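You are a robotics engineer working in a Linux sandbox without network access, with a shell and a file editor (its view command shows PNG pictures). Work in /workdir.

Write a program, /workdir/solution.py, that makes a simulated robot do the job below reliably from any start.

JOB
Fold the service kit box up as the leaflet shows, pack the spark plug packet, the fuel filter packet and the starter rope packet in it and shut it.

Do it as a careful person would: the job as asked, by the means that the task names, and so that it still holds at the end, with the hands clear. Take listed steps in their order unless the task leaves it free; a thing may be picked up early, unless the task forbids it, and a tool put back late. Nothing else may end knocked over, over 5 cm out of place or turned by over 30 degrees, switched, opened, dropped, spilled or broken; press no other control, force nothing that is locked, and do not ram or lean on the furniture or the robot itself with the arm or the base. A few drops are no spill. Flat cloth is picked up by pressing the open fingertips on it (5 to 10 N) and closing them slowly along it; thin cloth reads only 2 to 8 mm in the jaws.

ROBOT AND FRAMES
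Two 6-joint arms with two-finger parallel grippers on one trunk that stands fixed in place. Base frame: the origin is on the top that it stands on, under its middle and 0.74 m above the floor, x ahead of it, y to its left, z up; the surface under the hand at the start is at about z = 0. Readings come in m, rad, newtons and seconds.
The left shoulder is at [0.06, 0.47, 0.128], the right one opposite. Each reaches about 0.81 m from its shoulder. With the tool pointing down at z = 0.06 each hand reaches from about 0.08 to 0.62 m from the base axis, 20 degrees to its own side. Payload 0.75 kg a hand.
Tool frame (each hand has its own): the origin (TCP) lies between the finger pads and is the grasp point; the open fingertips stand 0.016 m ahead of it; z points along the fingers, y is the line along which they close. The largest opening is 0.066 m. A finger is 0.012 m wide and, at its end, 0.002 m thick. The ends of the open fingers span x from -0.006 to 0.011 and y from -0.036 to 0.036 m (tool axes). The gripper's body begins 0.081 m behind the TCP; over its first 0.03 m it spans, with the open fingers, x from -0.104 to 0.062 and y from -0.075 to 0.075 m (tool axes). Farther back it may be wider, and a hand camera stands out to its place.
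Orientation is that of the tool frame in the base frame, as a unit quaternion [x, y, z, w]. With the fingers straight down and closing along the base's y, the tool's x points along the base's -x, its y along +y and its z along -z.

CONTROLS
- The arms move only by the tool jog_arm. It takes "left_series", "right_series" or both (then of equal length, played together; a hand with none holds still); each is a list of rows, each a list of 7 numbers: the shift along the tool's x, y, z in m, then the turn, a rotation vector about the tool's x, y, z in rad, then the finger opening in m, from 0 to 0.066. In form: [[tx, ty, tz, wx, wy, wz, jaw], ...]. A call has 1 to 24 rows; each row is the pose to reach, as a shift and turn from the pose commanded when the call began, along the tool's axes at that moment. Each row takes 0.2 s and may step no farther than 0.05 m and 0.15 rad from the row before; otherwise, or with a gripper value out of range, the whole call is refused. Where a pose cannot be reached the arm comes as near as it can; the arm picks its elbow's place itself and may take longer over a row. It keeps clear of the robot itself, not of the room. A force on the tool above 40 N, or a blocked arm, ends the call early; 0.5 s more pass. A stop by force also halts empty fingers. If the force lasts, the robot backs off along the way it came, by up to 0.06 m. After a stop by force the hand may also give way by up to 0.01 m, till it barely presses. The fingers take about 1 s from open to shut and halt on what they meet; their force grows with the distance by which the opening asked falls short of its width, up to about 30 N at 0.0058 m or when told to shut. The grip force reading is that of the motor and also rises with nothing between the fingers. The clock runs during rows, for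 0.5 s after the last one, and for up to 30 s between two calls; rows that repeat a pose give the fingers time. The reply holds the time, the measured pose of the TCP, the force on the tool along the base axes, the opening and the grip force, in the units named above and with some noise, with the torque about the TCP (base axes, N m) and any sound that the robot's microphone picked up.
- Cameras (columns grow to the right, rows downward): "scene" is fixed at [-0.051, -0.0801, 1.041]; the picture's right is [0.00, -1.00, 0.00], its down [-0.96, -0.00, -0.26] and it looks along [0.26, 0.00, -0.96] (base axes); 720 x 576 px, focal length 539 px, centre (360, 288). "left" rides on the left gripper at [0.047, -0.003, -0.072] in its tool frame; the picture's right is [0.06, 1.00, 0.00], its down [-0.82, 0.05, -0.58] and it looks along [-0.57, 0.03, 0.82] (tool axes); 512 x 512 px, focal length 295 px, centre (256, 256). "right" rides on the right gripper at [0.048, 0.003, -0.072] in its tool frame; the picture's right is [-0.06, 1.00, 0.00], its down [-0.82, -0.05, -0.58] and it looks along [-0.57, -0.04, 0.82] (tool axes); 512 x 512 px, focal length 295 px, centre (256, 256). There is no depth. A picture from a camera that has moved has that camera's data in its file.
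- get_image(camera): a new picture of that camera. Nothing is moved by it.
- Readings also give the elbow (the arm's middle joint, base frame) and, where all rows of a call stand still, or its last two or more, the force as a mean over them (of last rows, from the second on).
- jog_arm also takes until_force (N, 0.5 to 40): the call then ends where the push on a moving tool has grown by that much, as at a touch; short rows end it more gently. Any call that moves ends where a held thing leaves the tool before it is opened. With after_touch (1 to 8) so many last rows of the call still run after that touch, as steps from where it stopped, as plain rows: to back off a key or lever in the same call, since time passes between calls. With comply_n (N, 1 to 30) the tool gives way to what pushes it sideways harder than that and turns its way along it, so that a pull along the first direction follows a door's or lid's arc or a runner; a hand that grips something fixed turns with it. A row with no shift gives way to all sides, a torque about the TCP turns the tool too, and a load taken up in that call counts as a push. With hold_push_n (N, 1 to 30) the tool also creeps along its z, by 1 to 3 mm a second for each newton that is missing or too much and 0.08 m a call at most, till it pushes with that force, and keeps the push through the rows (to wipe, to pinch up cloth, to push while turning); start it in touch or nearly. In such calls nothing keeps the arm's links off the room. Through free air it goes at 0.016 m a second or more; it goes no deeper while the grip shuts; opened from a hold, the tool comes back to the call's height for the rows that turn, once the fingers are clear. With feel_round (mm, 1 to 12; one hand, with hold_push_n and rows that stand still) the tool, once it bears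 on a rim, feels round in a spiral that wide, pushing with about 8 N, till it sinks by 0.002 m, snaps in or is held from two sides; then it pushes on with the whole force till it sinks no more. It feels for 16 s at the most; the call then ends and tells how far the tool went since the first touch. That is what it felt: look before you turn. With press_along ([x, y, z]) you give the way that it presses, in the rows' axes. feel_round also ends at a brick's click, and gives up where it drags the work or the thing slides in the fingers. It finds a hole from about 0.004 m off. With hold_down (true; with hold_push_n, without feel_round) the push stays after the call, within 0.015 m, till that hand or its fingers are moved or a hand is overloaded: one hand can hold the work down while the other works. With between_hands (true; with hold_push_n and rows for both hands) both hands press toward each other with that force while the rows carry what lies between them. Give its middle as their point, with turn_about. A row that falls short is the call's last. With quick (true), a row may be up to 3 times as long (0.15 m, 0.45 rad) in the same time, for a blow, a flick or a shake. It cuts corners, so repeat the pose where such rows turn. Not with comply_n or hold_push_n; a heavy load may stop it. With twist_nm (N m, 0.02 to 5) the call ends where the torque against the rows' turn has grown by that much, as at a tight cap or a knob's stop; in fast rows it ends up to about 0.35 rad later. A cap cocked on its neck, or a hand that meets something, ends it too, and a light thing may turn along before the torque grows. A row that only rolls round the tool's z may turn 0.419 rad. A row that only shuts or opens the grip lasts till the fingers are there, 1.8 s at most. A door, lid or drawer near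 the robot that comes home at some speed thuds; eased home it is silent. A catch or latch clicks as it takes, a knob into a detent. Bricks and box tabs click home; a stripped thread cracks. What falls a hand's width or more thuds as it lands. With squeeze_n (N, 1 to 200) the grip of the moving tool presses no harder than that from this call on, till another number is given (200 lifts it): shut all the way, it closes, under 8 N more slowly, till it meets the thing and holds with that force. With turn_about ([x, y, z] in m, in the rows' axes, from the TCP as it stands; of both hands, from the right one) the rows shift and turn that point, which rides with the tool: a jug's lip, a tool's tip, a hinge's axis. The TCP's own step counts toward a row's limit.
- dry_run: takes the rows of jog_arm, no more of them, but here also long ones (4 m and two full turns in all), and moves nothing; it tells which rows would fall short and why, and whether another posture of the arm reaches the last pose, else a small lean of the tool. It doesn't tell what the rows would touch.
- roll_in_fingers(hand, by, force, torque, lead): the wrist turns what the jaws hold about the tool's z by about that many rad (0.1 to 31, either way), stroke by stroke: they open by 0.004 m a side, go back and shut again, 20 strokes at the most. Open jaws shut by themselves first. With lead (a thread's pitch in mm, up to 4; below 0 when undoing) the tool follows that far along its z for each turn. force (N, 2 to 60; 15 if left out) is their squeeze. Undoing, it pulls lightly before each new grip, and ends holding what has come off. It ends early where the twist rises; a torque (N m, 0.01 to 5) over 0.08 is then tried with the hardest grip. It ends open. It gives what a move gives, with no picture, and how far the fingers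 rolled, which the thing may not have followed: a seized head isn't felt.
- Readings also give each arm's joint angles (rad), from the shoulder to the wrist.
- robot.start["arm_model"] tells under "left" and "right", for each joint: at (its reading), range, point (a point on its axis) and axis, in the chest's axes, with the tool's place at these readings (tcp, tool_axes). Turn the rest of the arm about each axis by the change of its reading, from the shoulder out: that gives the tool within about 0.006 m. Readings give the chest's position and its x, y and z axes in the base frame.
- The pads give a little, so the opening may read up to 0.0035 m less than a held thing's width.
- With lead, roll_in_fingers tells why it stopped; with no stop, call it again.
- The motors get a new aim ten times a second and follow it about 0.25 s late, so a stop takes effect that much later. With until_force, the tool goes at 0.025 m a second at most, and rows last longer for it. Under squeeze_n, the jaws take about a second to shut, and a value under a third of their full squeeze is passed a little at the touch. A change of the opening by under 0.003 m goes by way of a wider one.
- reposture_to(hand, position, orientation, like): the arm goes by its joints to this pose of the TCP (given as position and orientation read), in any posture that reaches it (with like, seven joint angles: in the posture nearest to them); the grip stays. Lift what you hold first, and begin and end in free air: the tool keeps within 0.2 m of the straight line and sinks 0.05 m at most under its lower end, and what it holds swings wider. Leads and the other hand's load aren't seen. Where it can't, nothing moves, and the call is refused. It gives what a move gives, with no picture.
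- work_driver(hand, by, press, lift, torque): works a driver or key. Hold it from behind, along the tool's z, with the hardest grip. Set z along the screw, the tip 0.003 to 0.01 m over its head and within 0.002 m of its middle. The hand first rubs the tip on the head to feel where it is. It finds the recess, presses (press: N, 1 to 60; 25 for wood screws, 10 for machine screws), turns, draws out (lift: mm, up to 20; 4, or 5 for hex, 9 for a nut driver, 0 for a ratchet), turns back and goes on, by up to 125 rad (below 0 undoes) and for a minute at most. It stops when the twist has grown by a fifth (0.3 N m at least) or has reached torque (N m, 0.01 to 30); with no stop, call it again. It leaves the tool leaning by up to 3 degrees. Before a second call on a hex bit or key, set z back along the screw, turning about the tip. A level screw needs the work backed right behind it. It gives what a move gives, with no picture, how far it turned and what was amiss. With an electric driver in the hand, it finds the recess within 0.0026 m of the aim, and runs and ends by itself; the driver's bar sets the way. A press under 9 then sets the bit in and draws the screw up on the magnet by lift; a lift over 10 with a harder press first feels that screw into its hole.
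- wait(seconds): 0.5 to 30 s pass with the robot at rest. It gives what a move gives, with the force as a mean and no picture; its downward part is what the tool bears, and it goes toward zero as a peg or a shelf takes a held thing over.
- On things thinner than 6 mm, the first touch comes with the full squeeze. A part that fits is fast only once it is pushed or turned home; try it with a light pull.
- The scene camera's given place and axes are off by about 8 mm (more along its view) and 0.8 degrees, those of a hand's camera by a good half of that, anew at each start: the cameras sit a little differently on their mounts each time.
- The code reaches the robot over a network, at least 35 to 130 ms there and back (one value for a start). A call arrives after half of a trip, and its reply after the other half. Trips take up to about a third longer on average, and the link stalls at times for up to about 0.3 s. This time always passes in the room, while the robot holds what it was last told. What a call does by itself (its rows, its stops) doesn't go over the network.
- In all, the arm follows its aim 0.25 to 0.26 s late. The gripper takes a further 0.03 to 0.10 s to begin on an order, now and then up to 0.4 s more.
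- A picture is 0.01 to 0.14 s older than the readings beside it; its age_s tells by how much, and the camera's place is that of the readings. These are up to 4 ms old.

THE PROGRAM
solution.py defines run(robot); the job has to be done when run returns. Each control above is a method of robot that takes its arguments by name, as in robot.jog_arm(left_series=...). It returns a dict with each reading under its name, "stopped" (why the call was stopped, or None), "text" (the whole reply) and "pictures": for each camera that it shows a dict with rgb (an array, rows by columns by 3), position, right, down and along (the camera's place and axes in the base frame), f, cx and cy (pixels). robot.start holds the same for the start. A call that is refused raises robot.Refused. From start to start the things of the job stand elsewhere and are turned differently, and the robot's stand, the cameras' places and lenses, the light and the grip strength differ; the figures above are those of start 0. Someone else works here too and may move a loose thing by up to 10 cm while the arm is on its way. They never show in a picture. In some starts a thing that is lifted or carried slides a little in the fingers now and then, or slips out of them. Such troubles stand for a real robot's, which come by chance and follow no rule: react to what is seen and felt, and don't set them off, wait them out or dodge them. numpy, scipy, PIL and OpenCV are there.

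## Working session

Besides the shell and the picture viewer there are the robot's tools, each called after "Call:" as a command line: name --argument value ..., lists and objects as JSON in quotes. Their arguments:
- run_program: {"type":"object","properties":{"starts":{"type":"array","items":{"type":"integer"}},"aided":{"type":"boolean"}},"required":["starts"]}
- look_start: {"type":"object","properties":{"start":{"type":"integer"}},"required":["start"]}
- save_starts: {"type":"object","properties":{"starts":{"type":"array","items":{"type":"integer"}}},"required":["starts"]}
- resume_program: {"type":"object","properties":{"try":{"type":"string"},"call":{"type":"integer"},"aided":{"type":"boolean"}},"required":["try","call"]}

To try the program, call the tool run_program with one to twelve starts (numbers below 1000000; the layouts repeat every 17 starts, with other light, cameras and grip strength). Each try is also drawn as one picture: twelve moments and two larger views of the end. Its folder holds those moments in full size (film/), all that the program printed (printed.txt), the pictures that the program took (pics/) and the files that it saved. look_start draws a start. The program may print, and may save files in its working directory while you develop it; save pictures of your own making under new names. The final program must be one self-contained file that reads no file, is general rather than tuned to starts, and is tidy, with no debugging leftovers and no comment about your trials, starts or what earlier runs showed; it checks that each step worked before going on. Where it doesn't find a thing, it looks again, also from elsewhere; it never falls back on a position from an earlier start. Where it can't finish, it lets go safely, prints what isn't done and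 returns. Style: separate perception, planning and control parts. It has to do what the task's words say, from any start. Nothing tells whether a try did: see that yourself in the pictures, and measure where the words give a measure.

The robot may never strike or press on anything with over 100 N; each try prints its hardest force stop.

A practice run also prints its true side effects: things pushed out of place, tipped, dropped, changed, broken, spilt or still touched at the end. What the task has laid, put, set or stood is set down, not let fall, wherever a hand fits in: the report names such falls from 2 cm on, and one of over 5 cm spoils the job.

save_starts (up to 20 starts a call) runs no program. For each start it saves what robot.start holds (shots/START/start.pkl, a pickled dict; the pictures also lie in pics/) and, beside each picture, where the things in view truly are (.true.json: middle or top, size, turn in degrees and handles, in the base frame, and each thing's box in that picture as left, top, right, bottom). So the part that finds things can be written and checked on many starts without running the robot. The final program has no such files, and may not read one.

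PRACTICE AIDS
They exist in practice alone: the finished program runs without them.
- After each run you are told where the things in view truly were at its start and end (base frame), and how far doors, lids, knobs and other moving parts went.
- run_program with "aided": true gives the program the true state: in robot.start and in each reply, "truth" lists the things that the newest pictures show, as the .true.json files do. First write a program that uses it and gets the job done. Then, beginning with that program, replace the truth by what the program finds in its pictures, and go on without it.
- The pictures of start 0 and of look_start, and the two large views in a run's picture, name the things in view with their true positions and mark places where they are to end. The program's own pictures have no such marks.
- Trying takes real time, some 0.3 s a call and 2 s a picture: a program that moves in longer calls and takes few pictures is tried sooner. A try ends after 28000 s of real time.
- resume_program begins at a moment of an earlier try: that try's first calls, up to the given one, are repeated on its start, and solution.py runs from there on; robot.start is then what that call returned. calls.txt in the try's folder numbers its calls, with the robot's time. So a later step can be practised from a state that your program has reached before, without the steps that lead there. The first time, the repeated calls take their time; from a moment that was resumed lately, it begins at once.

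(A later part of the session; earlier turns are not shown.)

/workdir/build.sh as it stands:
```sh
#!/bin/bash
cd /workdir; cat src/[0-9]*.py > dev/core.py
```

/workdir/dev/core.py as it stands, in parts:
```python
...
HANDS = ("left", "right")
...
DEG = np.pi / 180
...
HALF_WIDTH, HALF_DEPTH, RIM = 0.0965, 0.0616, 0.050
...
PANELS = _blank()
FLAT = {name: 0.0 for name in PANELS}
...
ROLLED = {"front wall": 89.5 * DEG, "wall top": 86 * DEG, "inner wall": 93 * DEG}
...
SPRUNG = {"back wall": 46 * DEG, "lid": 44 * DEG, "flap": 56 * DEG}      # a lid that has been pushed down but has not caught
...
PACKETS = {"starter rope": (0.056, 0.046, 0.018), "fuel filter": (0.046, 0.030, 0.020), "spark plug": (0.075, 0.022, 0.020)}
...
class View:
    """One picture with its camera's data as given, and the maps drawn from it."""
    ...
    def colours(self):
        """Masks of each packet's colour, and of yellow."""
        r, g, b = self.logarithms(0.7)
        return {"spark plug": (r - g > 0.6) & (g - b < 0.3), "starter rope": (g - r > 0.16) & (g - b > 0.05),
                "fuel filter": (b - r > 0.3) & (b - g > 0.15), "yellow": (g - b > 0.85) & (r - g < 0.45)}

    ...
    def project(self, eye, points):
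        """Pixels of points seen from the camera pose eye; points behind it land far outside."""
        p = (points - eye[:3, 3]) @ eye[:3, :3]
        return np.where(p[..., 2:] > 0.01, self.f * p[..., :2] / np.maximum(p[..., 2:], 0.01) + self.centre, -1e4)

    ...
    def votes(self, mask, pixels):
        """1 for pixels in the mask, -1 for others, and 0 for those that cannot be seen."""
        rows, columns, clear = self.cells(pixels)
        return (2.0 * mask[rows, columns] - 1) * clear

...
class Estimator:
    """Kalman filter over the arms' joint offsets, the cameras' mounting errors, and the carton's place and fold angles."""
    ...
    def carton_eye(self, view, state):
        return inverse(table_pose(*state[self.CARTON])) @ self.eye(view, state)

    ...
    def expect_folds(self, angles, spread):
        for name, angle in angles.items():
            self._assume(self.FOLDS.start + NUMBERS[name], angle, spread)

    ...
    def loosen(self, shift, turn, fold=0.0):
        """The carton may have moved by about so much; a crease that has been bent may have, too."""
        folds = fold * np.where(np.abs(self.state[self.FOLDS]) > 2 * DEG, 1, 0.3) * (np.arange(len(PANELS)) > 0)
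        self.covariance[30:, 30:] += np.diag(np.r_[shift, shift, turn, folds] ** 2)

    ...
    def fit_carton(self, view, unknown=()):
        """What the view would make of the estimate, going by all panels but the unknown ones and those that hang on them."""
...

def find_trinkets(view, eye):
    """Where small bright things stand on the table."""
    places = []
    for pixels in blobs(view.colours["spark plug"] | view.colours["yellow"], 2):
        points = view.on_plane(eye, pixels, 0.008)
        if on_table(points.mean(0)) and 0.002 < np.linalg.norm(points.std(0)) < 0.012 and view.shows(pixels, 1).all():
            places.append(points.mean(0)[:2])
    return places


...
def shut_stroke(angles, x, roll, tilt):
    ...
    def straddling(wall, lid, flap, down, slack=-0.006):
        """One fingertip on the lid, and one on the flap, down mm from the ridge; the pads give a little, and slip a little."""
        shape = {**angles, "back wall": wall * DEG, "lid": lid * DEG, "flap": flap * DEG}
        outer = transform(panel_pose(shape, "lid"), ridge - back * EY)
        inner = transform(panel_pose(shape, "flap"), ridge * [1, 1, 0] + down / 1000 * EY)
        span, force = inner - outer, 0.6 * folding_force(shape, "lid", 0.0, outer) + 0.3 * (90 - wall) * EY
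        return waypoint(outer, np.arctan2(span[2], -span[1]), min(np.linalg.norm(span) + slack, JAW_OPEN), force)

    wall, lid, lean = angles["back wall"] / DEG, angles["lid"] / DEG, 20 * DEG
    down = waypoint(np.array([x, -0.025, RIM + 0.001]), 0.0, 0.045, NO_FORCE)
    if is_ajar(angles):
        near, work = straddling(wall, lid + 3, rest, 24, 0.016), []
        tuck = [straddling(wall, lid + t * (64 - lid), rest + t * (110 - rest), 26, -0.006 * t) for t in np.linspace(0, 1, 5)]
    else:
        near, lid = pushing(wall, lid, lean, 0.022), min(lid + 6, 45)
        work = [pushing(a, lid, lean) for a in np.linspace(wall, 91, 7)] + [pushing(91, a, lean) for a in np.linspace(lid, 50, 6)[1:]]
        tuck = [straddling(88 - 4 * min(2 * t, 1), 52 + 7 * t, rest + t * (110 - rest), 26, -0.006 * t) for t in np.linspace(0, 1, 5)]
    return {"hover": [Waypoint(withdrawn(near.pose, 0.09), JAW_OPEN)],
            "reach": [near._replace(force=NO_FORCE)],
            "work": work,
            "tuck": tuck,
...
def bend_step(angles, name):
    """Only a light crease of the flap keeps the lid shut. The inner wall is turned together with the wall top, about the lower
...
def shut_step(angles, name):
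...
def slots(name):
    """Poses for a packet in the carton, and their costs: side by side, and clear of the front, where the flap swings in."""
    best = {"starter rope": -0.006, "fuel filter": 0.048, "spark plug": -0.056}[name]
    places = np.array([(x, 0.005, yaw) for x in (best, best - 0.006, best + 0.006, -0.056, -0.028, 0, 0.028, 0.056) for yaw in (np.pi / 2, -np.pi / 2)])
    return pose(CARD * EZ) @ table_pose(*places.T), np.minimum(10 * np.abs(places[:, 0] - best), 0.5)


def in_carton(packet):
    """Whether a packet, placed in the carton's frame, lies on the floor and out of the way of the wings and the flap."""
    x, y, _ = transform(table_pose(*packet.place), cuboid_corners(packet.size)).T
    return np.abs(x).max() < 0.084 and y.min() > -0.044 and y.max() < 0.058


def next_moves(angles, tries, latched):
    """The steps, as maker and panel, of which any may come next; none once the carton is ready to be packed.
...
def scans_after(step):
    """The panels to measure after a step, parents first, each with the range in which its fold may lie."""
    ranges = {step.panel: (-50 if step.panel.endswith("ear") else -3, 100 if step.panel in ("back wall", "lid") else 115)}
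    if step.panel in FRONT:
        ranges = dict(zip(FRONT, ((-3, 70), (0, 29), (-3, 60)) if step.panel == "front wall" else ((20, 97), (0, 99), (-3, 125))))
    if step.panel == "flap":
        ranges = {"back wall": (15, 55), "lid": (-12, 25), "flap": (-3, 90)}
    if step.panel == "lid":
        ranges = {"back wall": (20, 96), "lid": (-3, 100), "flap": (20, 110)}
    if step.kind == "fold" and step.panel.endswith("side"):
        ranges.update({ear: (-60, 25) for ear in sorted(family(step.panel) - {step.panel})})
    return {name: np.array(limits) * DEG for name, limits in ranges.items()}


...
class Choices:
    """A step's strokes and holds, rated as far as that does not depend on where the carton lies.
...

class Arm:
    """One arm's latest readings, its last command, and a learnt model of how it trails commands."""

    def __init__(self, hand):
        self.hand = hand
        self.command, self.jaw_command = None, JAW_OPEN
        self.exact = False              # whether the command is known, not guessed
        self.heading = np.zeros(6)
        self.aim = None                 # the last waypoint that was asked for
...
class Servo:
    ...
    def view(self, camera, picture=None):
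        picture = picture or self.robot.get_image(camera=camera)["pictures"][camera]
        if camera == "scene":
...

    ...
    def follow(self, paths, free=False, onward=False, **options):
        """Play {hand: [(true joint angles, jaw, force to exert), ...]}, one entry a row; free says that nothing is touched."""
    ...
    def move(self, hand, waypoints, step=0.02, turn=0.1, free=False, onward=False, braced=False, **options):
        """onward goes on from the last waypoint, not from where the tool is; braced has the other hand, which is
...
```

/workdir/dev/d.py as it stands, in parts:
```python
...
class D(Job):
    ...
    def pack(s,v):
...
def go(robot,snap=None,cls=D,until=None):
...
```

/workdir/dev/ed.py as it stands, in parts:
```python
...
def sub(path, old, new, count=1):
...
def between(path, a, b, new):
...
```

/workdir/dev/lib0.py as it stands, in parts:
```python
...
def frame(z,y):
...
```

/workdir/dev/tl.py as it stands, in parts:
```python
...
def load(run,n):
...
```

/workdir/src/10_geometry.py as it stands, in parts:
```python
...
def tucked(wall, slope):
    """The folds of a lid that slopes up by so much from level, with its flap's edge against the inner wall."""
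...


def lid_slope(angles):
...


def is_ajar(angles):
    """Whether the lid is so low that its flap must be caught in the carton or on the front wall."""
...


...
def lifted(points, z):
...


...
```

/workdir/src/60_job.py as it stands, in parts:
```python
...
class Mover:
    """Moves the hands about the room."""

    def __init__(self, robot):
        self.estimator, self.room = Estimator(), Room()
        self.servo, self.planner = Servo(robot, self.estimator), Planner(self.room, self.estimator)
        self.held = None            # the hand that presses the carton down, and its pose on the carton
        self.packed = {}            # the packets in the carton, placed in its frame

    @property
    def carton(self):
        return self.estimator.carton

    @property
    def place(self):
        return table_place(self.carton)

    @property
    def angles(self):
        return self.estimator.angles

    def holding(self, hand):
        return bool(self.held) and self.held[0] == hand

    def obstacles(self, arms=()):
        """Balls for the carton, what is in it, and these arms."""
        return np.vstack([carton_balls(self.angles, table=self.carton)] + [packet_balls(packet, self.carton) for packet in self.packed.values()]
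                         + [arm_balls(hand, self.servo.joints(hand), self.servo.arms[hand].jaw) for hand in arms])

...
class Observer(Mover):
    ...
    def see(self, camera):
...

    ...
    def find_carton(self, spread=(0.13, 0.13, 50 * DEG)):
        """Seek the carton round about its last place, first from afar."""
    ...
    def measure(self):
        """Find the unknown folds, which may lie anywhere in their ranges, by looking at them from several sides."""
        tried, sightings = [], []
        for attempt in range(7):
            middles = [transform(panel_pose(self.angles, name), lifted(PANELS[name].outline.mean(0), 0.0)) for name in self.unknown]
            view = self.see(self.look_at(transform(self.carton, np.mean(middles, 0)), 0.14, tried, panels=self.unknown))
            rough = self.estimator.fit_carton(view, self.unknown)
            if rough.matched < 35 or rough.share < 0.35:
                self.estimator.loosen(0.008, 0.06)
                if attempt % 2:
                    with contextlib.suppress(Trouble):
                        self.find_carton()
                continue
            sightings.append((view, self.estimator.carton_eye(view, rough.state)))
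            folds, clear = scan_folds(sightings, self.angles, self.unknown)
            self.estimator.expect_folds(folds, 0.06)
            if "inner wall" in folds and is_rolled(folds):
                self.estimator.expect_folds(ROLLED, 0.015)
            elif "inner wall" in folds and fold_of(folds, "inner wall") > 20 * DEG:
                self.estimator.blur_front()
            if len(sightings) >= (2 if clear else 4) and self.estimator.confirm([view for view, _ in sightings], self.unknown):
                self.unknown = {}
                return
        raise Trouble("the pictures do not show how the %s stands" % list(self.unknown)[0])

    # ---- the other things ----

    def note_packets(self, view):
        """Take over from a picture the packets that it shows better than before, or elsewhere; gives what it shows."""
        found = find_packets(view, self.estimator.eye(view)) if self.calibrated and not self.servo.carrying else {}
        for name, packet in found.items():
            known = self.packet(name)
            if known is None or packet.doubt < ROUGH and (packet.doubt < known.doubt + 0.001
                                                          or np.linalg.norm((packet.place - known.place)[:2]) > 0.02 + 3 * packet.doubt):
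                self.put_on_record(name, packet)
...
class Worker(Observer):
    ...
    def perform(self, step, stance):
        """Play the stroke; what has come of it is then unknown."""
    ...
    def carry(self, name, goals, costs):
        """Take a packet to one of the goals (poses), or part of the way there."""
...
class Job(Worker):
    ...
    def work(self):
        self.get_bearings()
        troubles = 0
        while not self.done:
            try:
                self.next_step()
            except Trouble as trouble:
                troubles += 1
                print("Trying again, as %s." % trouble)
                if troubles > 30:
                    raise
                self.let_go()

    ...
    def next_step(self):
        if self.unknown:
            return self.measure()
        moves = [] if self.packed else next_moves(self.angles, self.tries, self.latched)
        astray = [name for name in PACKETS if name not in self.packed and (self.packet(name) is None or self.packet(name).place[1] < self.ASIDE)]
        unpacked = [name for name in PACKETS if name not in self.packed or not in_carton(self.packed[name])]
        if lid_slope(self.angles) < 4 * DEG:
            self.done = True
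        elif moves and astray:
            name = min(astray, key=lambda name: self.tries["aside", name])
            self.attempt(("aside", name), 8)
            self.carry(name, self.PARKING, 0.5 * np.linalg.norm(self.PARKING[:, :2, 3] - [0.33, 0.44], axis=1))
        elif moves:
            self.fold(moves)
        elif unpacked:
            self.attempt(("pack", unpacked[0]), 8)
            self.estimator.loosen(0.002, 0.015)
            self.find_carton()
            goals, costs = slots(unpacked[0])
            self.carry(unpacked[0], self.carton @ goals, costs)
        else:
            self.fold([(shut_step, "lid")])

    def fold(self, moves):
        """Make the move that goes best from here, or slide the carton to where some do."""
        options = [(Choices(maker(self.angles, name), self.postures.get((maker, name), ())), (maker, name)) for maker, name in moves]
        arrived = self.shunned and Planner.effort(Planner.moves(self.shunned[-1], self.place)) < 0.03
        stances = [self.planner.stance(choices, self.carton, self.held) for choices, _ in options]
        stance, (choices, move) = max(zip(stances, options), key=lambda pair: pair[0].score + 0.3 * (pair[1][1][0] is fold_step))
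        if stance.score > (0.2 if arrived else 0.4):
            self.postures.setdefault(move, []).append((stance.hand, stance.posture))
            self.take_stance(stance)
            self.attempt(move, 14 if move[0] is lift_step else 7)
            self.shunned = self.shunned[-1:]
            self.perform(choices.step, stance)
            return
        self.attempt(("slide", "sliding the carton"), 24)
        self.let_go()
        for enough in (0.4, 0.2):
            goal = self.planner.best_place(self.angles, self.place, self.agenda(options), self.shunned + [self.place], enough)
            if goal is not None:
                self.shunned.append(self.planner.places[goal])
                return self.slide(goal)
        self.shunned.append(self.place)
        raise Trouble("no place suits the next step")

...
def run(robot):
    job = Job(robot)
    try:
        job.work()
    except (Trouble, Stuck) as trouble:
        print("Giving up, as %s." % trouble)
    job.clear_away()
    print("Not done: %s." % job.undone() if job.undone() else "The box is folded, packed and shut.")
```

```bash
cd /workdir; cat > /tmp/e.py <<'EOF'
import sys; sys.path.insert(0,'dev')
from ed import *
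sub(S,'''        near, work = straddling(wall, lid + 3, rest, 24, 0.016), []
''','''        near = straddling(wall, lid + 3, rest, 24, 0.016)
        work = [near]
''')
sub(S,'''        ranges = {"back wall": (15, 55), "lid": (-12, 25), "flap": (-3, 90)}
''','''        wall, lid = step.shapes[0]["back wall"] / DEG, step.shapes[0]["lid"] / DEG
        ranges = {"back wall": (wall - 20, wall + 20), "lid": (lid - 13, lid + 25), "flap": (-3, 90)}
''')
sub(S,'"lid": (-3, 100), "flap": (20, 110)}','"lid": (-3, 100), "flap": (5, 110)}')
sub(T,'''def find_trinkets(''','''def shows_contents(view, eye):
    """Whether packets show in the carton, seen from the camera pose eye in its frame."""
    grid = np.stack(np.meshgrid(np.arange(-HALF_WIDTH, HALF_WIDTH, 0.004), np.arange(-HALF_DEPTH, HALF_DEPTH, 0.004)), -1).reshape(-1, 2)
    return (view.votes(view.colours["starter rope"] | view.colours["fuel filter"], view.project(eye, lifted(grid, 0.02))) > 0).sum() > 25


def find_trinkets(''')
sub(J,'''        tried, sightings = [], []
        for attempt in range(7):
''','''        tried, sightings = [], []
        if self.may_be_shut:
            self.estimator.expect_folds(tucked(88 * DEG, 0), 0.06)
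            for camera in ("scene",) + HANDS:
                self.note_contents(self.see(camera))
        for attempt in range(7):
''')
sub(J,'''            rough = self.estimator.fit_carton(view, self.unknown)
''','''            self.note_contents(view)
            rough = self.estimator.fit_carton(view, self.unknown)
''')
sub(J,'''    # ---- the other things ----
''','''    @property
    def may_be_shut(self):
        return "lid" in self.unknown and self.unknown["lid"][1] > 90 * DEG

    def note_contents(self, view):
        """If the packets show, the lid has sprung open."""
        if self.may_be_shut and shows_contents(view, self.estimator.carton_eye(view, self.estimator.state)):
            self.unknown["lid"] = np.array([-3, 68]) * DEG
            self.estimator.expect_folds(SPRUNG, 0.06)

    # ---- the other things ----
''')
sub(J,'''        moves = [] if self.packed else next_moves(self.angles, self.tries, self.latched)
''','''        moves = [move for move in next_moves(self.angles, self.tries, self.latched) if not self.packed or move[1] == "flap"]
''')
sub(J,'''        unpacked = [name for name in PACKETS if name not in self.packed or not in_carton(self.packed[name])]
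        if lid_slope(self.angles) < 4 * DEG:
            self.done = True
''','''        unpacked = [name for name in PACKETS
                    if name not in self.packed or not (in_carton(self.packed[name]) or self.tries["pack", name] > 4 or is_ajar(self.angles))]
        if lid_slope(self.angles) < 4 * DEG:
            self.done = True
''')
between(J,'''            self.attempt(("pack", unpacked[0]), 8)
''','''        else:
            self.fold([(shut_step, "lid")])
''','''            self.pack(unpacked[0])
''')
sub(J,'''    def fold(self, moves):
        """Make the move that goes best from here, or slide the carton to where some do."""
        options = [(Choices(maker(self.angles, name), self.postures.get((maker, name), ())), (maker, name)) for maker, name in moves]
''','''    def pack(self, name):
        self.attempt(("pack", name), 9)
        self.estimator.loosen(0.002, 0.015)
        self.find_carton()
        if self.tries["pack", name] % 3 == 0:
            self.relocate(self.options([(shut_step, "lid")]))
        goals, costs = slots(name)
        self.carry(name, self.carton @ goals, costs)

    def options(self, moves):
        return [(Choices(maker(self.angles, name), self.postures.get((maker, name), ())), (maker, name)) for maker, name in moves]

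    def fold(self, moves):
        """Make the move that goes best from here, or slide the carton to where some do."""
        options = self.options(moves)
''')
sub(J,'''            self.perform(choices.step, stance)
            return
''','''            self.perform(choices.step, stance)
        else:
            self.relocate(options)

    def relocate(self, options):
        """Slide the carton to another place, which suits these moves and those that follow."""
''')
sub(J,'''            except Trouble as trouble:
                troubles += 1''','''            except MISHAPS as trouble:
                troubles += 1''')
sub(J,'''    except (Trouble, Stuck) as trouble:''','''    except (Stuck, *MISHAPS) as trouble:''')
sub(V,'''class Arm:''','''MISHAPS = (Trouble, ArithmeticError, ValueError)      # the latter two when a fit or a plan degenerates


class Arm:''')
EOF
cat dev/ed.py; python /tmp/e.py; ./build.sh; grep -n "def next_step" -A62 src/60_job.py
```

```text
G,P,T,S,L,V,J=('/workdir/src/%s.py'%n for n in ('10_geometry','20_perception','25_things','30_strokes','40_planner','50_servo','60_job'))
def sub(path, old, new, count=1):
    s=open(path).read(); assert s.count(old)>=1, (path, old[:70]); open(path,'w').write(s.replace(old,new,count))
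def between(path, a, b, new):
    s=open(path).read(); i=s.index(a); j=s.index(b,i+1); open(path,'w').write(s[:i]+new+s[j:])
578:    def next_step(self):
579-        if self.unknown:
580-            return self.measure()
581-        moves = [move for move in next_moves(self.angles, self.tries, self.latched) if not self.packed or move[1] == "flap"]
582-        astray = [name for name in PACKETS if name not in self.packed and (self.packet(name) is None or self.packet(name).place[1] < self.ASIDE)]
583-        unpacked = [name for name in PACKETS
584-                    if name not in self.packed or not (in_carton(self.packed[name]) or self.tries["pack", name] > 4 or is_ajar(self.angles))]
585-        if lid_slope(self.angles) < 4 * DEG:
586-            self.done = True
587-        elif moves and astray:
588-            name = min(astray, key=lambda name: self.tries["aside", name])
589-            self.attempt(("aside", name), 8)
590-            self.carry(name, self.PARKING, 0.5 * np.linalg.norm(self.PARKING[:, :2, 3] - [0.33, 0.44], axis=1))
591-        elif moves:
592-            self.fold(moves)
593-        elif unpacked:
594-            self.pack(unpacked[0])
595-        else:
596-            self.fold([(shut_step, "lid")])
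597-
598-    def pack(self, name):
599-        self.attempt(("pack", name), 9)
600-        self.estimator.loosen(0.002, 0.015)
601-        self.find_carton()
602-        if self.tries["pack", name] % 3 == 0:
603-            self.relocate(self.options([(shut_step, "lid")]))
604-        goals, costs = slots(name)
605-        self.carry(name, self.carton @ goals, costs)
606-
607-    def options(self, moves):
608-        return [(Choices(maker(self.angles, name), self.postures.get((maker, name), ())), (maker, name)) for maker, name in moves]
609-
610-    def fold(self, moves):
611-        """Make the move that goes best from here, or slide the carton to where some do."""
612-        options = self.options(moves)
613-        arrived = self.shunned and Planner.effort(Planner.moves(self.shunned[-1], self.place)) < 0.03
614-        stances = [self.planner.stance(choices, self.carton, self.held) for choices, _ in options]
615-        stance, (choices, move) = max(zip(stances, options), key=lambda pair: pair[0].score + 0.3 * (pair[1][1][0] is fold_step))
616-        if stance.score > (0.2 if arrived else 0.4):
617-            self.postures.setdefault(move, []).append((stance.hand, stance.posture))
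618-            self.take_stance(stance)
619-            self.attempt(move, 14 if move[0] is lift_step else 7)
620-            self.shunned = self.shunned[-1:]
621-            self.perform(choices.step, stance)
622-        else:
623-            self.relocate(options)
624-
625-    def relocate(self, options):
626-        """Slide the carton to another place, which suits these moves and those that follow."""
627-        self.attempt(("slide", "sliding the carton"), 24)
628-        self.let_go()
629-        for enough in (0.4, 0.2):
630-            goal = self.planner.best_place(self.angles, self.place, self.agenda(options), self.shunned + [self.place], enough)
631-            if goal is not None:
632-                self.shunned.append(self.planner.places[goal])
633-                return self.slide(goal)
634-        self.shunned.append(self.place)
635-        raise Trouble("no place suits the next step")
636-
637-    def agenda(self, options):
638-        """The groups of tasks that are due, as far ahead as is worth planning for."""
639-        angles, tries, latched = self.angles, Counter(self.tries), self.latched
640-        for _ in range(3):
```

```bash
cd /workdir; cat > solution.py <<'EOF'
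import sys; sys.path.insert(0,'/workdir/dev')
from d import *
def run(robot): go(robot)
EOF
python - <<'EOF'
import sys,pickle; sys.path.insert(0,'dev')
from d import *
a={**FLAT,**ROLLED,**{p:88*DEG for p in PANELS if p.endswith(('side','ear','wing'))},**tucked(88*DEG,22*DEG)}
c=Choices(shut_step(a,'lid')); print(c.stroke_ratings.round(2))
print(scans_after(bend_step({**a,**SPRUNG},'flap')))
import glob
for f in sorted(glob.glob('runs/087_start6/w*.pkl'))[:40]:
    w=pickle.load(open(f,'rb')); n=int(f[-7:-4]); E=Estimator(); E.__dict__.update(w['E'])
    p,j,t=w['p']; p=dict(p,rgb=cv2.imread('runs/087_start6/c%03d_%s.jpg'%(n,w['cam']))[:,:,::-1]); v=View(w['cam'],p,j,t)
    print(n,w['cam'],shows_contents(v,E.carton_eye(v,E.state)),[round(w['truth'][k]['now']) for k in('back wall','lid','flap')],end='; ')
EOF
```

```text
[3. 3. 3. 3. 3. 3. 3. 3. 3. 3. 3. 3. 3. 3. 3. 3. 3. 3. 3. 3. 3. 3. 3. 3. 3. 3. 3. 3. 3. 3.]
{'back wall': array([0., 1.]), 'lid': array([1., 1.]), 'flap': array([-0.,  2.])}
567 left True [34, 0, 49]; 572 right True [34, 0, 49]; 590 right False [47, 42, 58]; 592 right False [47, 42, 58]; 593 scene True [47, 42, 58]; 595 right False [47, 42, 58]; 598 right False [47, 42, 58]; 599 scene True [47, 42, 58]; 601 right False [40, 49, 66]; 603 right False [40, 42, 58]; 604 scene True [40, 42, 58]; 607 right False [40, 45, 58]; 609 right False [38, 42, 58]; 612 right False [38, 42, 58]; 613 scene True [38, 42, 58]; 615 right False [38, 42, 58]; 618 right True [38, 42, 58]; 619 scene True [38, 42, 58]; 625 right False [36, 65, 58]; 627 right False [46, 44, 58]; 628 scene True [46, 44, 58]; 631 right False [46, 44, 58]; 633 right False [46, 44, 58]; 635 right False [46, 44, 58]; 636 scene True [46, 44, 58]; 638 right False [46, 44, 58]; 641 right False [47, 45,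 58]; 642 scene True [47, 45, 58]; 644 right False [45, 44, 57]; 647 right False [48, 44, 57]; 648 scene True [48, 44, 57]; 650 right True [48, 44, 57]; 652 right False [48, 44, 58]; 654 right False [48, 44, 58]; 655 scene True [48, 44, 58]; 657 right False [48, 44, 58]; 659 right False [48, 44, 58]; 660 scene True [48, 44, 58]; 663 right False [48, 44, 58]; 665 right False [48, 44, 58]; 
```

Call:
run_program --starts '[19,22,25,27,28,29,30,18,20,24,31,32]' --aided true

```text
start 19: the program ran to its end; ended at 1087 s after 470 calls; force stops 2, the hardest at 40 N; side effects: none; picture: runs/090_start19/film.png
truly, at the start (base frame, m): service kit box middle [0.085, -0.26, 0.002], turned -67.0 degrees; spark plug packet middle [0.264, 0.067, 0.01], turned 56.0 degrees; service kit box inside top [0.087, -0.26, 0.003], turned -67.0 degrees; fuel filter packet middle [0.416, 0.094, 0.01], turned 124.0 degrees; starter rope packet middle [0.4, 0.234, 0.009], turned -79.0 degrees; service kit box right lid wing middle [0.283, -0.295, 0.002], turned to 0.0 degrees (shut 90.0, open 0.0); service kit box lid flap middle [0.307, -0.166, 0.002], turned to 0.0 degrees (shut 90.0, open 0.0); service kit box lid middle [0.237, -0.195, 0.002], turned to -0.0 degrees (shut 90.0, open 0.0); service kit box left lid wing middle [0.197, -0.094, 0.002], turned to 0.0 degrees (shut 90.0, open 0.0); box leaflet middle [0.567, -0.249, 0.133], turned -85.0 degrees; service kit box right back ear middle [0.21, -0.337, 0.002], turned to 0.0 degrees (shut 90.0, open 0.0); service kit box back wall middle [0.164, -0.227, 0.002], turned to -0.0 degrees (shut 90.0, open 0.0); service kit box right side middle [0.132, -0.371, 0.002], turned to 0.0 degrees (shut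 90.0, open 0.0); service kit box left back ear middle [0.116, -0.117, 0.002], turned to 0.0 degrees (shut 90.0, open 0.0); red spray tip middle [0.18, 0.35, 0.008], turned -83.0 degrees; service kit box left side middle [0.038, -0.15, 0.002], turned to 0.0 degrees (shut 90.0, open 0.0)
truly, at the end (base frame, m): service kit box middle [0.17, -0.002, 0.002], turned -59.0 degrees; spark plug packet middle [0.424, 0.442, 0.01], turned 0.0 degrees; service kit box inside top [0.172, -0.001, 0.003], turned -59.0 degrees; starter rope packet middle [0.332, 0.442, 0.009], turned -179.0 degrees; service kit box lid flap middle [0.339, 0.098, 0.109], turned to 50.3 degrees (shut 90.0, open 0.0); service kit box lid middle [0.298, 0.073, 0.059], turned to 0.7 degrees (shut 90.0, open 0.0); service kit box left lid wing middle [0.244, 0.149, 0.075], turned to 89.7 degrees (shut 90.0, open 0.0); service kit box right lid wing middle [0.338, -0.01, 0.075], turned to 91.0 degrees (shut 90.0, open 0.0); service kit box back wall middle [0.24, 0.039, 0.015], turned to 33.2 degrees (shut 90.0, open 0.0); service kit box left back ear middle [0.187, 0.09, 0.025], turned to 83.6 degrees (shut 90.0, open 0.0); service kit box right back ear middle [0.257, -0.033, 0.025], turned to 87.9 degrees (shut 90.0, open 0.0); service kit box left side middle [0.121, 0.081, 0.025], turned to 89.0 degrees (shut 90.0, open 0.0); service kit box right side middle [0.219, -0.086, 0.025], turned to 89.4 degrees (shut 90.0, open 0.0); service kit box wall top middle [0.12, -0.032, 0.049], turned to 85.5 degrees (shut 90.0, open 0.0); service kit box inner wall middle [0.123, -0.03, 0.026], turned to 93.6 degrees (shut 90.0, open 0.0); service kit box front wall middle [0.117, -0.034, 0.025], turned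 to 89.4 degrees (shut 90.0, open 0.0)
truly, parts that move: service kit box right lid wing turns from 90 (shut) to 0 (open) degrees: 0 at the start, 0 to 172 on the way, 91 at the end; service kit box lid flap turns from 90 (shut) to 0 (open) degrees: 0 at the start, -1.5 to 98.9 on the way, 50.3 at the end; service kit box lid turns from 90 (shut) to 0 (open) degrees: -0 at the start, -0.2 to 3.7 on the way, 0.7 at the end; service kit box left lid wing turns from 90 (shut) to 0 (open) degrees: 0 at the start, 0 to 172 on the way, 89.7 at the end; service kit box right back ear turns from 90 (shut) to 0 (open) degrees: 0 at the start, -44 to 157.8 on the way, 87.9 at the end; service kit box back wall turns from 90 (shut) to 0 (open) degrees: -0 at the start, -1.2 to 82.4 on the way, 33.2 at the end; service kit box right side turns from 90 (shut) to 0 (open) degrees: 0 at the start, 0 to 151.7 on the way, 89.4 at the end; service kit box left back ear turns from 90 (shut) to 0 (open) degrees: 0 at the start, -43.3 to 161.8 on the way, 83.6 at the end

start 22: the program ran to its end; ended at 1432 s after 629 calls; force stops 4, the hardest at 42 N; side effects: none; picture: runs/090_start22/film.png
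truly, at the start (base frame, m): service kit box middle [0.091, -0.297, 0.002], turned 163.0 degrees; spark plug packet middle [0.122, 0.102, 0.01], turned 8.0 degrees; service kit box inside top [0.091, -0.298, 0.003], turned 163.0 degrees; fuel filter packet middle [0.202, -0.107, 0.01], turned -129.0 degrees; starter rope packet middle [0.477, -0.012, 0.009], turned -110.0 degrees; box leaflet middle [0.389, -0.295, 0.133], turned -101.0 degrees; service kit box left side middle [0.206, -0.331, 0.002], turned to 0.0 degrees (shut 90.0, open 0.0); service kit box left back ear middle [0.182, -0.412, 0.002], turned to 0.0 degrees (shut 90.0, open 0.0); service kit box left front ear middle [0.231, -0.247, 0.002], turned to -0.0 degrees (shut 90.0, open 0.0); service kit box back wall middle [0.067, -0.378, 0.002], turned to -0.0 degrees (shut 90.0, open 0.0); service kit box front wall middle [0.116, -0.215, 0.002], turned to -0.0 degrees (shut 90.0, open 0.0); service kit box wall top middle [0.123, -0.189, 0.002], turned to -0.0 degrees (shut 90.0, open 0.0); service kit box inner wall middle [0.131, -0.164, 0.002], turned to -0.0 degrees (shut 90.0, open 0.0); service kit box lid middle [0.044, -0.455, 0.002], turned to -0.0 degrees (shut 90.0, open 0.0); service kit box right side middle [-0.024, -0.262, 0.002], turned to 0.0 degrees (shut 90.0, open 0.0); service kit box right back ear middle [-0.048, -0.344, 0.002], turned to 0.0 degrees (shut 90.0, open 0.0)
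truly, at the end (base frame, m): service kit box middle [0.215, 0.058, 0.002], turned -49.0 degrees; spark plug packet middle [0.419, 0.44, 0.01], turned 0.0 degrees; service kit box inside top [0.217, 0.059, 0.003], turned -49.0 degrees; starter rope packet middle [0.331, 0.436, 0.009], turned -180.0 degrees; service kit box lid flap middle [0.365, 0.186, 0.109], turned to 49.5 degrees (shut 90.0, open 0.0); service kit box lid middle [0.328, 0.154, 0.059], turned to 0.6 degrees (shut 90.0, open 0.0); service kit box left lid wing middle [0.263, 0.219, 0.074], turned to 90.0 degrees (shut 90.0, open 0.0); service kit box right lid wing middle [0.382, 0.08, 0.074], turned to 90.5 degrees (shut 90.0, open 0.0); service kit box back wall middle [0.277, 0.111, 0.014], turned to 33.0 degrees (shut 90.0, open 0.0); service kit box left back ear middle [0.215, 0.15, 0.025], turned to 86.6 degrees (shut 90.0, open 0.0); service kit box right back ear middle [0.307, 0.043, 0.025], turned to 86.3 degrees (shut 90.0, open 0.0); service kit box left side middle [0.153, 0.131, 0.025], turned to 89.6 degrees (shut 90.0, open 0.0); service kit box right side middle [0.278, -0.016, 0.025], turned to 89.6 degrees (shut 90.0, open 0.0); box leaflet middle [0.389, -0.295, 0.133], turned -101.0 degrees; service kit box wall top middle [0.171, 0.02, 0.048], turned to 93.5 degrees (shut 90.0, open 0.0); service kit box inner wall middle [0.174, 0.022, 0.025], turned to 85.7 degrees (shut 90.0, open 0.0)
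truly, parts that move: service kit box left side turns from 90 (shut) to 0 (open) degrees: 0 at the start, 0 to 156.2 on the way, 89.6 at the end; service kit box left back ear turns from 90 (shut) to 0 (open) degrees: 0 at the start, -66.5 to 162.8 on the way, 86.6 at the end; service kit box left front ear turns from 90 (shut) to 0 (open) degrees: -0 at the start, -66.5 to 159 on the way, 89.6 at the end; service kit box back wall turns from 90 (shut) to 0 (open) degrees: -0 at the start, -0.4 to 83.1 on the way, 33 at the end; service kit box front wall turns from 90 (shut) to 0 (open) degrees: -0 at the start, -2.7 to 90.8 on the way, 89.4 at the end; service kit box wall top turns from 90 (shut) to 0 (open) degrees: -0 at the start, -0.4 to 112.4 on the way, 93.5 at the end; service kit box inner wall turns from 90 (shut) to 0 (open) degrees: -0 at the start, -0.1 to 110 on the way, 85.7 at the end; service kit box lid turns from 90 (shut) to 0 (open) degrees: -0 at the start, -0.3 to 3.1 on the way, 0.6 at the end

start 25: the program ran to its end; ended at 634 s after 257 calls; force stops 0; side effects: none; picture: runs/090_start25/film.png
truly, at the start (base frame, m): service kit box middle [0.163, -0.199, 0.002], turned 169.0 degrees; spark plug packet middle [0.101, 0.035, 0.01], turned -152.0 degrees; service kit box inside top [0.162, -0.2, 0.003], turned 169.0 degrees; fuel filter packet middle [0.387, -0.049, 0.01], turned 133.0 degrees; starter rope packet middle [0.254, 0.125, 0.009], turned 109.0 degrees; service kit box inner wall middle [0.19, -0.063, 0.002], turned to -0.0 degrees (shut 90.0, open 0.0); service kit box left front ear middle [0.298, -0.136, 0.002], turned to -0.0 degrees (shut 90.0, open 0.0); service kit box wall top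 middle [0.185, -0.089, 0.002], turned to -0.0 degrees (shut 90.0, open 0.0); service kit box front wall middle [0.18, -0.115, 0.002], turned to -0.0 degrees (shut 90.0, open 0.0); service kit box left side middle [0.281, -0.222, 0.002], turned to 0.0 degrees (shut 90.0, open 0.0); service kit box right front ear middle [0.062, -0.089, 0.002], turned to -0.0 degrees (shut 90.0, open 0.0); service kit box left back ear middle [0.264, -0.305, 0.002], turned to 0.0 degrees (shut 90.0, open 0.0); box leaflet middle [0.567, -0.152, 0.133], turned -97.0 degrees; service kit box left lid wing middle [0.237, -0.385, 0.002], turned to 0.0 degrees (shut 90.0, open 0.0); service kit box right side middle [0.045, -0.175, 0.002], turned to 0.0 degrees (shut 90.0, open 0.0); service kit box back wall middle [0.146, -0.282, 0.002], turned to -0.0 degrees (shut 90.0, open 0.0)
truly, at the end (base frame, m): service kit box middle [0.134, -0.151, 0.002], turned 120.0 degrees; spark plug packet middle [0.315, 0.536, 0.01], turned -119.0 degrees; service kit box inside top [0.132, -0.152, 0.003], turned 120.0 degrees; fuel filter packet middle [0.41, 0.451, 0.01], turned 62.0 degrees; starter rope packet middle [0.315, 0.443, 0.009], turned 30.0 degrees; yellow spray tip middle [0.22, 0.38, 0.008], turned -95.0 degrees; red spray tip middle [0.18, 0.3, 0.008], turned -83.0 degrees; service kit box left side middle [0.183, -0.236, 0.025], turned to 85.3 degrees (shut 90.0, open 0.0); service kit box left back ear middle [0.116, -0.245, 0.027], turned to 80.7 degrees (shut 90.0, open 0.0); service kit box left lid wing middle [0.043, -0.329, 0.002], turned to 0.0 degrees (shut 90.0, open 0.0); service kit box left front ear middle [0.221, -0.18, 0.027], turned to 84.8 degrees (shut 90.0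, open 0.0); service kit box back wall middle [0.06, -0.193, 0.002], turned to 0.0 degrees (shut 90.0, open 0.0); service kit box inner wall middle [0.234, -0.093, 0.056], turned to 1.4 degrees (shut 90.0, open 0.0); service kit box wall top middle [0.218, -0.102, 0.037], turned to 1.3 degrees (shut 90.0, open 0.0); service kit box front wall middle [0.202, -0.112, 0.018], turned to 44.4 degrees (shut 90.0, open 0.0); service kit box lid middle [-0.009, -0.233, 0.002], turned to 0.0 degrees (shut 90.0, open 0.0)
truly, parts that move: service kit box inner wall turns from 90 (shut) to 0 (open) degrees: -0 at the start, -0 to 13.5 on the way, 1.4 at the end; service kit box left front ear turns from 90 (shut) to 0 (open) degrees: -0 at the start, -70.6 to 161.1 on the way, 84.8 at the end; service kit box wall top turns from 90 (shut) to 0 (open) degrees: -0 at the start, -0.5 to 14.9 on the way, 1.3 at the end; service kit box front wall turns from 90 (shut) to 0 (open) degrees: -0 at the start, -4.2 to 90.6 on the way, 44.4 at the end; service kit box left side turns from 90 (shut) to 0 (open) degrees: 0 at the start, 0 to 159.8 on the way, 85.3 at the end; service kit box right front ear turns from 90 (shut) to 0 (open) degrees: -0 at the start, -63.6 to 157.3 on the way, 83.5 at the end; service kit box left back ear turns from 90 (shut) to 0 (open) degrees: 0 at the start, -70.5 to 152.6 on the way, 80.7 at the end; service kit box left lid wing turns from 90 (shut) to 0 (open) degrees: 0 at the start, 0 to 0 on the way, 0 at the end
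Not done: folding the box up, packing the starter rope packet, packing the fuel filter packet, packi

start 27: the program ran to its end; ended at 1317 s after 561 calls; force stops 2, the hardest at 40 N; side effects: none; picture: runs/090_start27/film.png
truly, at the start (base frame, m): service kit box middle [0.18, -0.239, 0.002], turned -102.0 degrees; spark plug packet middle [0.24, -0.025, 0.01], turned -101.0 degrees; service kit box inside top [0.181, -0.239, 0.003], turned -102.0 degrees; fuel filter packet middle [0.519, 0.091, 0.01], turned 172.0 degrees; starter rope packet middle [0.243, 0.172, 0.009], turned 89.0 degrees; service kit box left back ear middle [0.287, -0.139, 0.002], turned to 0.0 degrees (shut 90.0, open 0.0); service kit box left lid wing middle [0.367, -0.167, 0.002], turned to 0.0 degrees (shut 90.0, open 0.0); service kit box back wall middle [0.263, -0.256, 0.002], turned to -0.0 degrees (shut 90.0, open 0.0); service kit box lid middle [0.341, -0.273, 0.002], turned to -0.0 degrees (shut 90.0, open 0.0); service kit box left side middle [0.205, -0.121, 0.002], turned to 0.0 degrees (shut 90.0, open 0.0); service kit box lid flap middle [0.415, -0.289, 0.002], turned to 0.0 degrees (shut 90.0, open 0.0); box leaflet middle [0.566, -0.27, 0.133], turned -84.0 degrees; service kit box left front ear middle [0.119, -0.103, 0.002], turned to -0.0 degrees (shut 90.0, open 0.0); service kit box right lid wing middle [0.321, -0.38, 0.002], turned to 0.0 degrees (shut 90.0, open 0.0); service kit box right back ear middle [0.238, -0.374, 0.002], turned to 0.0 degrees (shut 90.0, open 0.0); service kit box front wall middle [0.096, -0.221, 0.002], turned to -0.0 degrees (shut 90.0, open 0.0)
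truly, at the end (base frame, m): service kit box middle [0.17, 0.121, 0.002], turned -57.0 degrees; service kit box inside top [0.171, 0.122, 0.003], turned -57.0 degrees; starter rope packet middle [0.312, 0.446, 0.009], turned 1.0 degrees; service kit box lid flap middle [0.338, 0.23, 0.104], turned to 50.4 degrees (shut 90.0, open 0.0); service kit box lid middle [0.295, 0.202, 0.055], turned to 0.6 degrees (shut 90.0, open 0.0); service kit box left lid wing middle [0.239, 0.276, 0.072], turned to 88.9 degrees (shut 90.0, open 0.0); service kit box right lid wing middle [0.34, 0.122, 0.072], turned to 91.2 degrees (shut 90.0, open 0.0); service kit box back wall middle [0.238, 0.165, 0.014], turned to 31.0 degrees (shut 90.0, open 0.0); service kit box left back ear middle [0.181, 0.212, 0.025], turned to 87.3 degrees (shut 90.0, open 0.0); service kit box right back ear middle [0.257, 0.094, 0.025], turned to 88.8 degrees (shut 90.0, open 0.0); service kit box left side middle [0.117, 0.202, 0.025], turned to 89.2 degrees (shut 90.0, open 0.0); service kit box right side middle [0.222, 0.04, 0.025], turned to 90.1 degrees (shut 90.0, open 0.0); service kit box wall top middle [0.12, 0.089, 0.049], turned to 90.4 degrees (shut 90.0, open 0.0); red spray tip middle [0.18, 0.35, 0.008], turned -83.0 degrees; service kit box inner wall middle [0.124, 0.091, 0.025], turned to 88.7 degrees (shut 90.0, open 0.0); service kit box front wall middle [0.118, 0.087, 0.025], turned to 89.4 degrees (shut 90.0, open 0.0)
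truly, parts that move: service kit box left back ear turns from 90 (shut) to 0 (open) degrees: 0 at the start, -55.4 to 160.3 on the way, 87.3 at the end; service kit box left lid wing turns from 90 (shut) to 0 (open) degrees: 0 at the start, 0 to 172 on the way, 88.9 at the end; service kit box back wall turns from 90 (shut) to 0 (open) degrees: -0 at the start, -3.6 to 80.9 on the way, 31 at the end; service kit box lid turns from 90 (shut) to 0 (open) degrees: -0 at the start, -0.2 to 6.2 on the way, 0.6 at the end; service kit box left side turns from 90 (shut) to 0 (open) degrees: 0 at the start, 0 to 155.2 on the way, 89.2 at the end; service kit box lid flap turns from 90 (shut) to 0 (open) degrees: 0 at the start, 0 to 100.9 on the way, 50.4 at the end; service kit box left front ear turns from 90 (shut) to 0 (open) degrees: -0 at the start, -55.4 to 154.6 on the way, 89.6 at the end; service kit box right lid wing turns from 90 (shut) to 0 (open) degrees: 0 at the start, 0 to 172 on the way, 91.2 at the end

start 28: the program ran to its end; ended at 624 s after 251 calls; force stops 1, the hardest at 40 N; side effects: none; picture: runs/090_start28/film.png
truly, at the start (base frame, m): service kit box middle [0.154, -0.198, 0.002], turned 169.0 degrees; spark plug packet middle [0.3, 0.15, 0.01], turned 110.0 degrees; service kit box inside top [0.154, -0.2, 0.003], turned 169.0 degrees; fuel filter packet middle [0.154, 0.126, 0.01], turned -169.0 degrees; starter rope packet middle [0.546, 0.305, 0.009], turned -134.0 degrees; box leaflet middle [0.476, -0.261, 0.133], turned -90.0 degrees; service kit box left front ear middle [0.289, -0.135, 0.002], turned to -0.0 degrees (shut 90.0, open 0.0); service kit box left side middle [0.272, -0.221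, 0.002], turned to 0.0 degrees (shut 90.0, open 0.0); service kit box left back ear middle [0.256, -0.304, 0.002], turned to 0.0 degrees (shut 90.0, open 0.0); service kit box front wall middle [0.17, -0.115, 0.002], turned to -0.0 degrees (shut 90.0, open 0.0); service kit box wall top middle [0.175, -0.088, 0.002], turned to -0.0 degrees (shut 90.0, open 0.0); service kit box inner wall middle [0.18, -0.062, 0.002], turned to -0.0 degrees (shut 90.0, open 0.0); service kit box back wall middle [0.139, -0.282, 0.002], turned to -0.0 degrees (shut 90.0, open 0.0); red spray tip middle [0.18, 0.35, 0.008], turned -83.0 degrees; service kit box left lid wing middle [0.23, -0.384, 0.002], turned to 0.0 degrees (shut 90.0, open 0.0); service kit box right front ear middle [0.053, -0.09, 0.002], turned to -0.0 degrees (shut 90.0, open 0.0)
truly, at the end (base frame, m): service kit box middle [0.141, -0.137, 0.002], turned 118.0 degrees; spark plug packet middle [0.334, 0.527, 0.01], turned 60.0 degrees; service kit box inside top [0.139, -0.138, 0.003], turned 118.0 degrees; fuel filter packet middle [0.423, 0.439, 0.01], turned -180.0 degrees; starter rope packet middle [0.334, 0.437, 0.009], turned 179.0 degrees; yellow spray tip middle [0.22, 0.43, 0.008], turned -95.0 degrees; service kit box left side middle [0.187, -0.224, 0.025], turned to 86.4 degrees (shut 90.0, open 0.0); box leaflet middle [0.476, -0.261, 0.133], turned -90.0 degrees; service kit box left back ear middle [0.12, -0.23, 0.027], turned to 81.9 degrees (shut 90.0, open 0.0); service kit box left lid wing middle [0.044, -0.313, 0.002], turned to 0.0 degrees (shut 90.0, open 0.0); service kit box left front ear middle [0.227, -0.169, 0.027], turned to 84.1 degrees (shut 90.0, open 0.0); service kit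 box back wall middle [0.066, -0.178, 0.002], turned to -0.0 degrees (shut 90.0, open 0.0); service kit box lid middle [-0.005, -0.215, 0.002], turned to 0.0 degrees (shut 90.0, open 0.0); service kit box front wall middle [0.216, -0.097, 0.004], turned to 5.1 degrees (shut 90.0, open 0.0); service kit box wall top middle [0.239, -0.084, 0.007], turned to 11.1 degrees (shut 90.0, open 0.0); service kit box inner wall middle [0.262, -0.072, 0.014], turned to -0.4 degrees (shut 90.0, open 0.0)
truly, parts that move: service kit box left front ear turns from 90 (shut) to 0 (open) degrees: -0 at the start, -65.1 to 161.2 on the way, 84.1 at the end; service kit box left side turns from 90 (shut) to 0 (open) degrees: 0 at the start, 0 to 158 on the way, 86.4 at the end; service kit box left back ear turns from 90 (shut) to 0 (open) degrees: 0 at the start, -65 to 154.1 on the way, 81.9 at the end; service kit box front wall turns from 90 (shut) to 0 (open) degrees: -0 at the start, -3.4 to 22.8 on the way, 5.1 at the end; service kit box wall top turns from 90 (shut) to 0 (open) degrees: -0 at the start, -0.5 to 32.2 on the way, 11.1 at the end; service kit box inner wall turns from 90 (shut) to 0 (open) degrees: -0 at the start, -0.4 to 13.8 on the way, -0.4 at the end; service kit box back wall turns from 90 (shut) to 0 (open) degrees: -0 at the start, -0.2 to 1.1 on the way, -0 at the end; service kit box left lid wing turns from 90 (shut) to 0 (open) degrees: 0 at the start, 0 to 0 on the way, 0 at the end
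Not done: folding the box up, packing the starter rope packet, packing the fuel filter packet, packi

start 29: the program ran to its end; ended at 1140 s after 481 calls; force stops 1, the hardest at 40 N; side effects: none; picture: runs/090_start29/film.png
truly, at the start (base frame, m): service kit box middle [0.151, -0.179, 0.002], turned 129.0 degrees; spark plug packet middle [0.284, 0.093, 0.01], turned -88.0 degrees; service kit box inside top [0.149, -0.18, 0.003], turned 129.0 degrees; fuel filter packet middle [0.452, -0.081, 0.01], turned -112.0 degrees; starter rope packet middle [0.418, 0.088, 0.009], turned -57.0 degrees; service kit box left front ear middle [0.294, -0.218, 0.002], turned to -0.0 degrees (shut 90.0, open 0.0); box leaflet middle [0.477, -0.385, 0.133], turned -96.0 degrees; service kit box left side middle [0.226, -0.273, 0.002], turned to 0.0 degrees (shut 90.0, open 0.0); service kit box inner wall middle [0.259, -0.092, 0.002], turned to -0.0 degrees (shut 90.0, open 0.0); service kit box wall top middle [0.238, -0.109, 0.002], turned to -0.0 degrees (shut 90.0, open 0.0); service kit box front wall middle [0.217, -0.126, 0.002], turned to -0.0 degrees (shut 90.0, open 0.0); service kit box right front ear middle [0.143, -0.031, 0.002], turned to -0.0 degrees (shut 90.0, open 0.0); service kit box left back ear middle [0.16, -0.326, 0.002], turned to 0.0 degrees (shut 90.0, open 0.0); service kit box back wall middle [0.084, -0.233, 0.002], turned to -0.0 degrees (shut 90.0, open 0.0); service kit box right side middle [0.075, -0.086, 0.002], turned to 0.0 degrees (shut 90.0, open 0.0); red spray tip middle [0.18, 0.3, 0.008], turned -83.0 degrees
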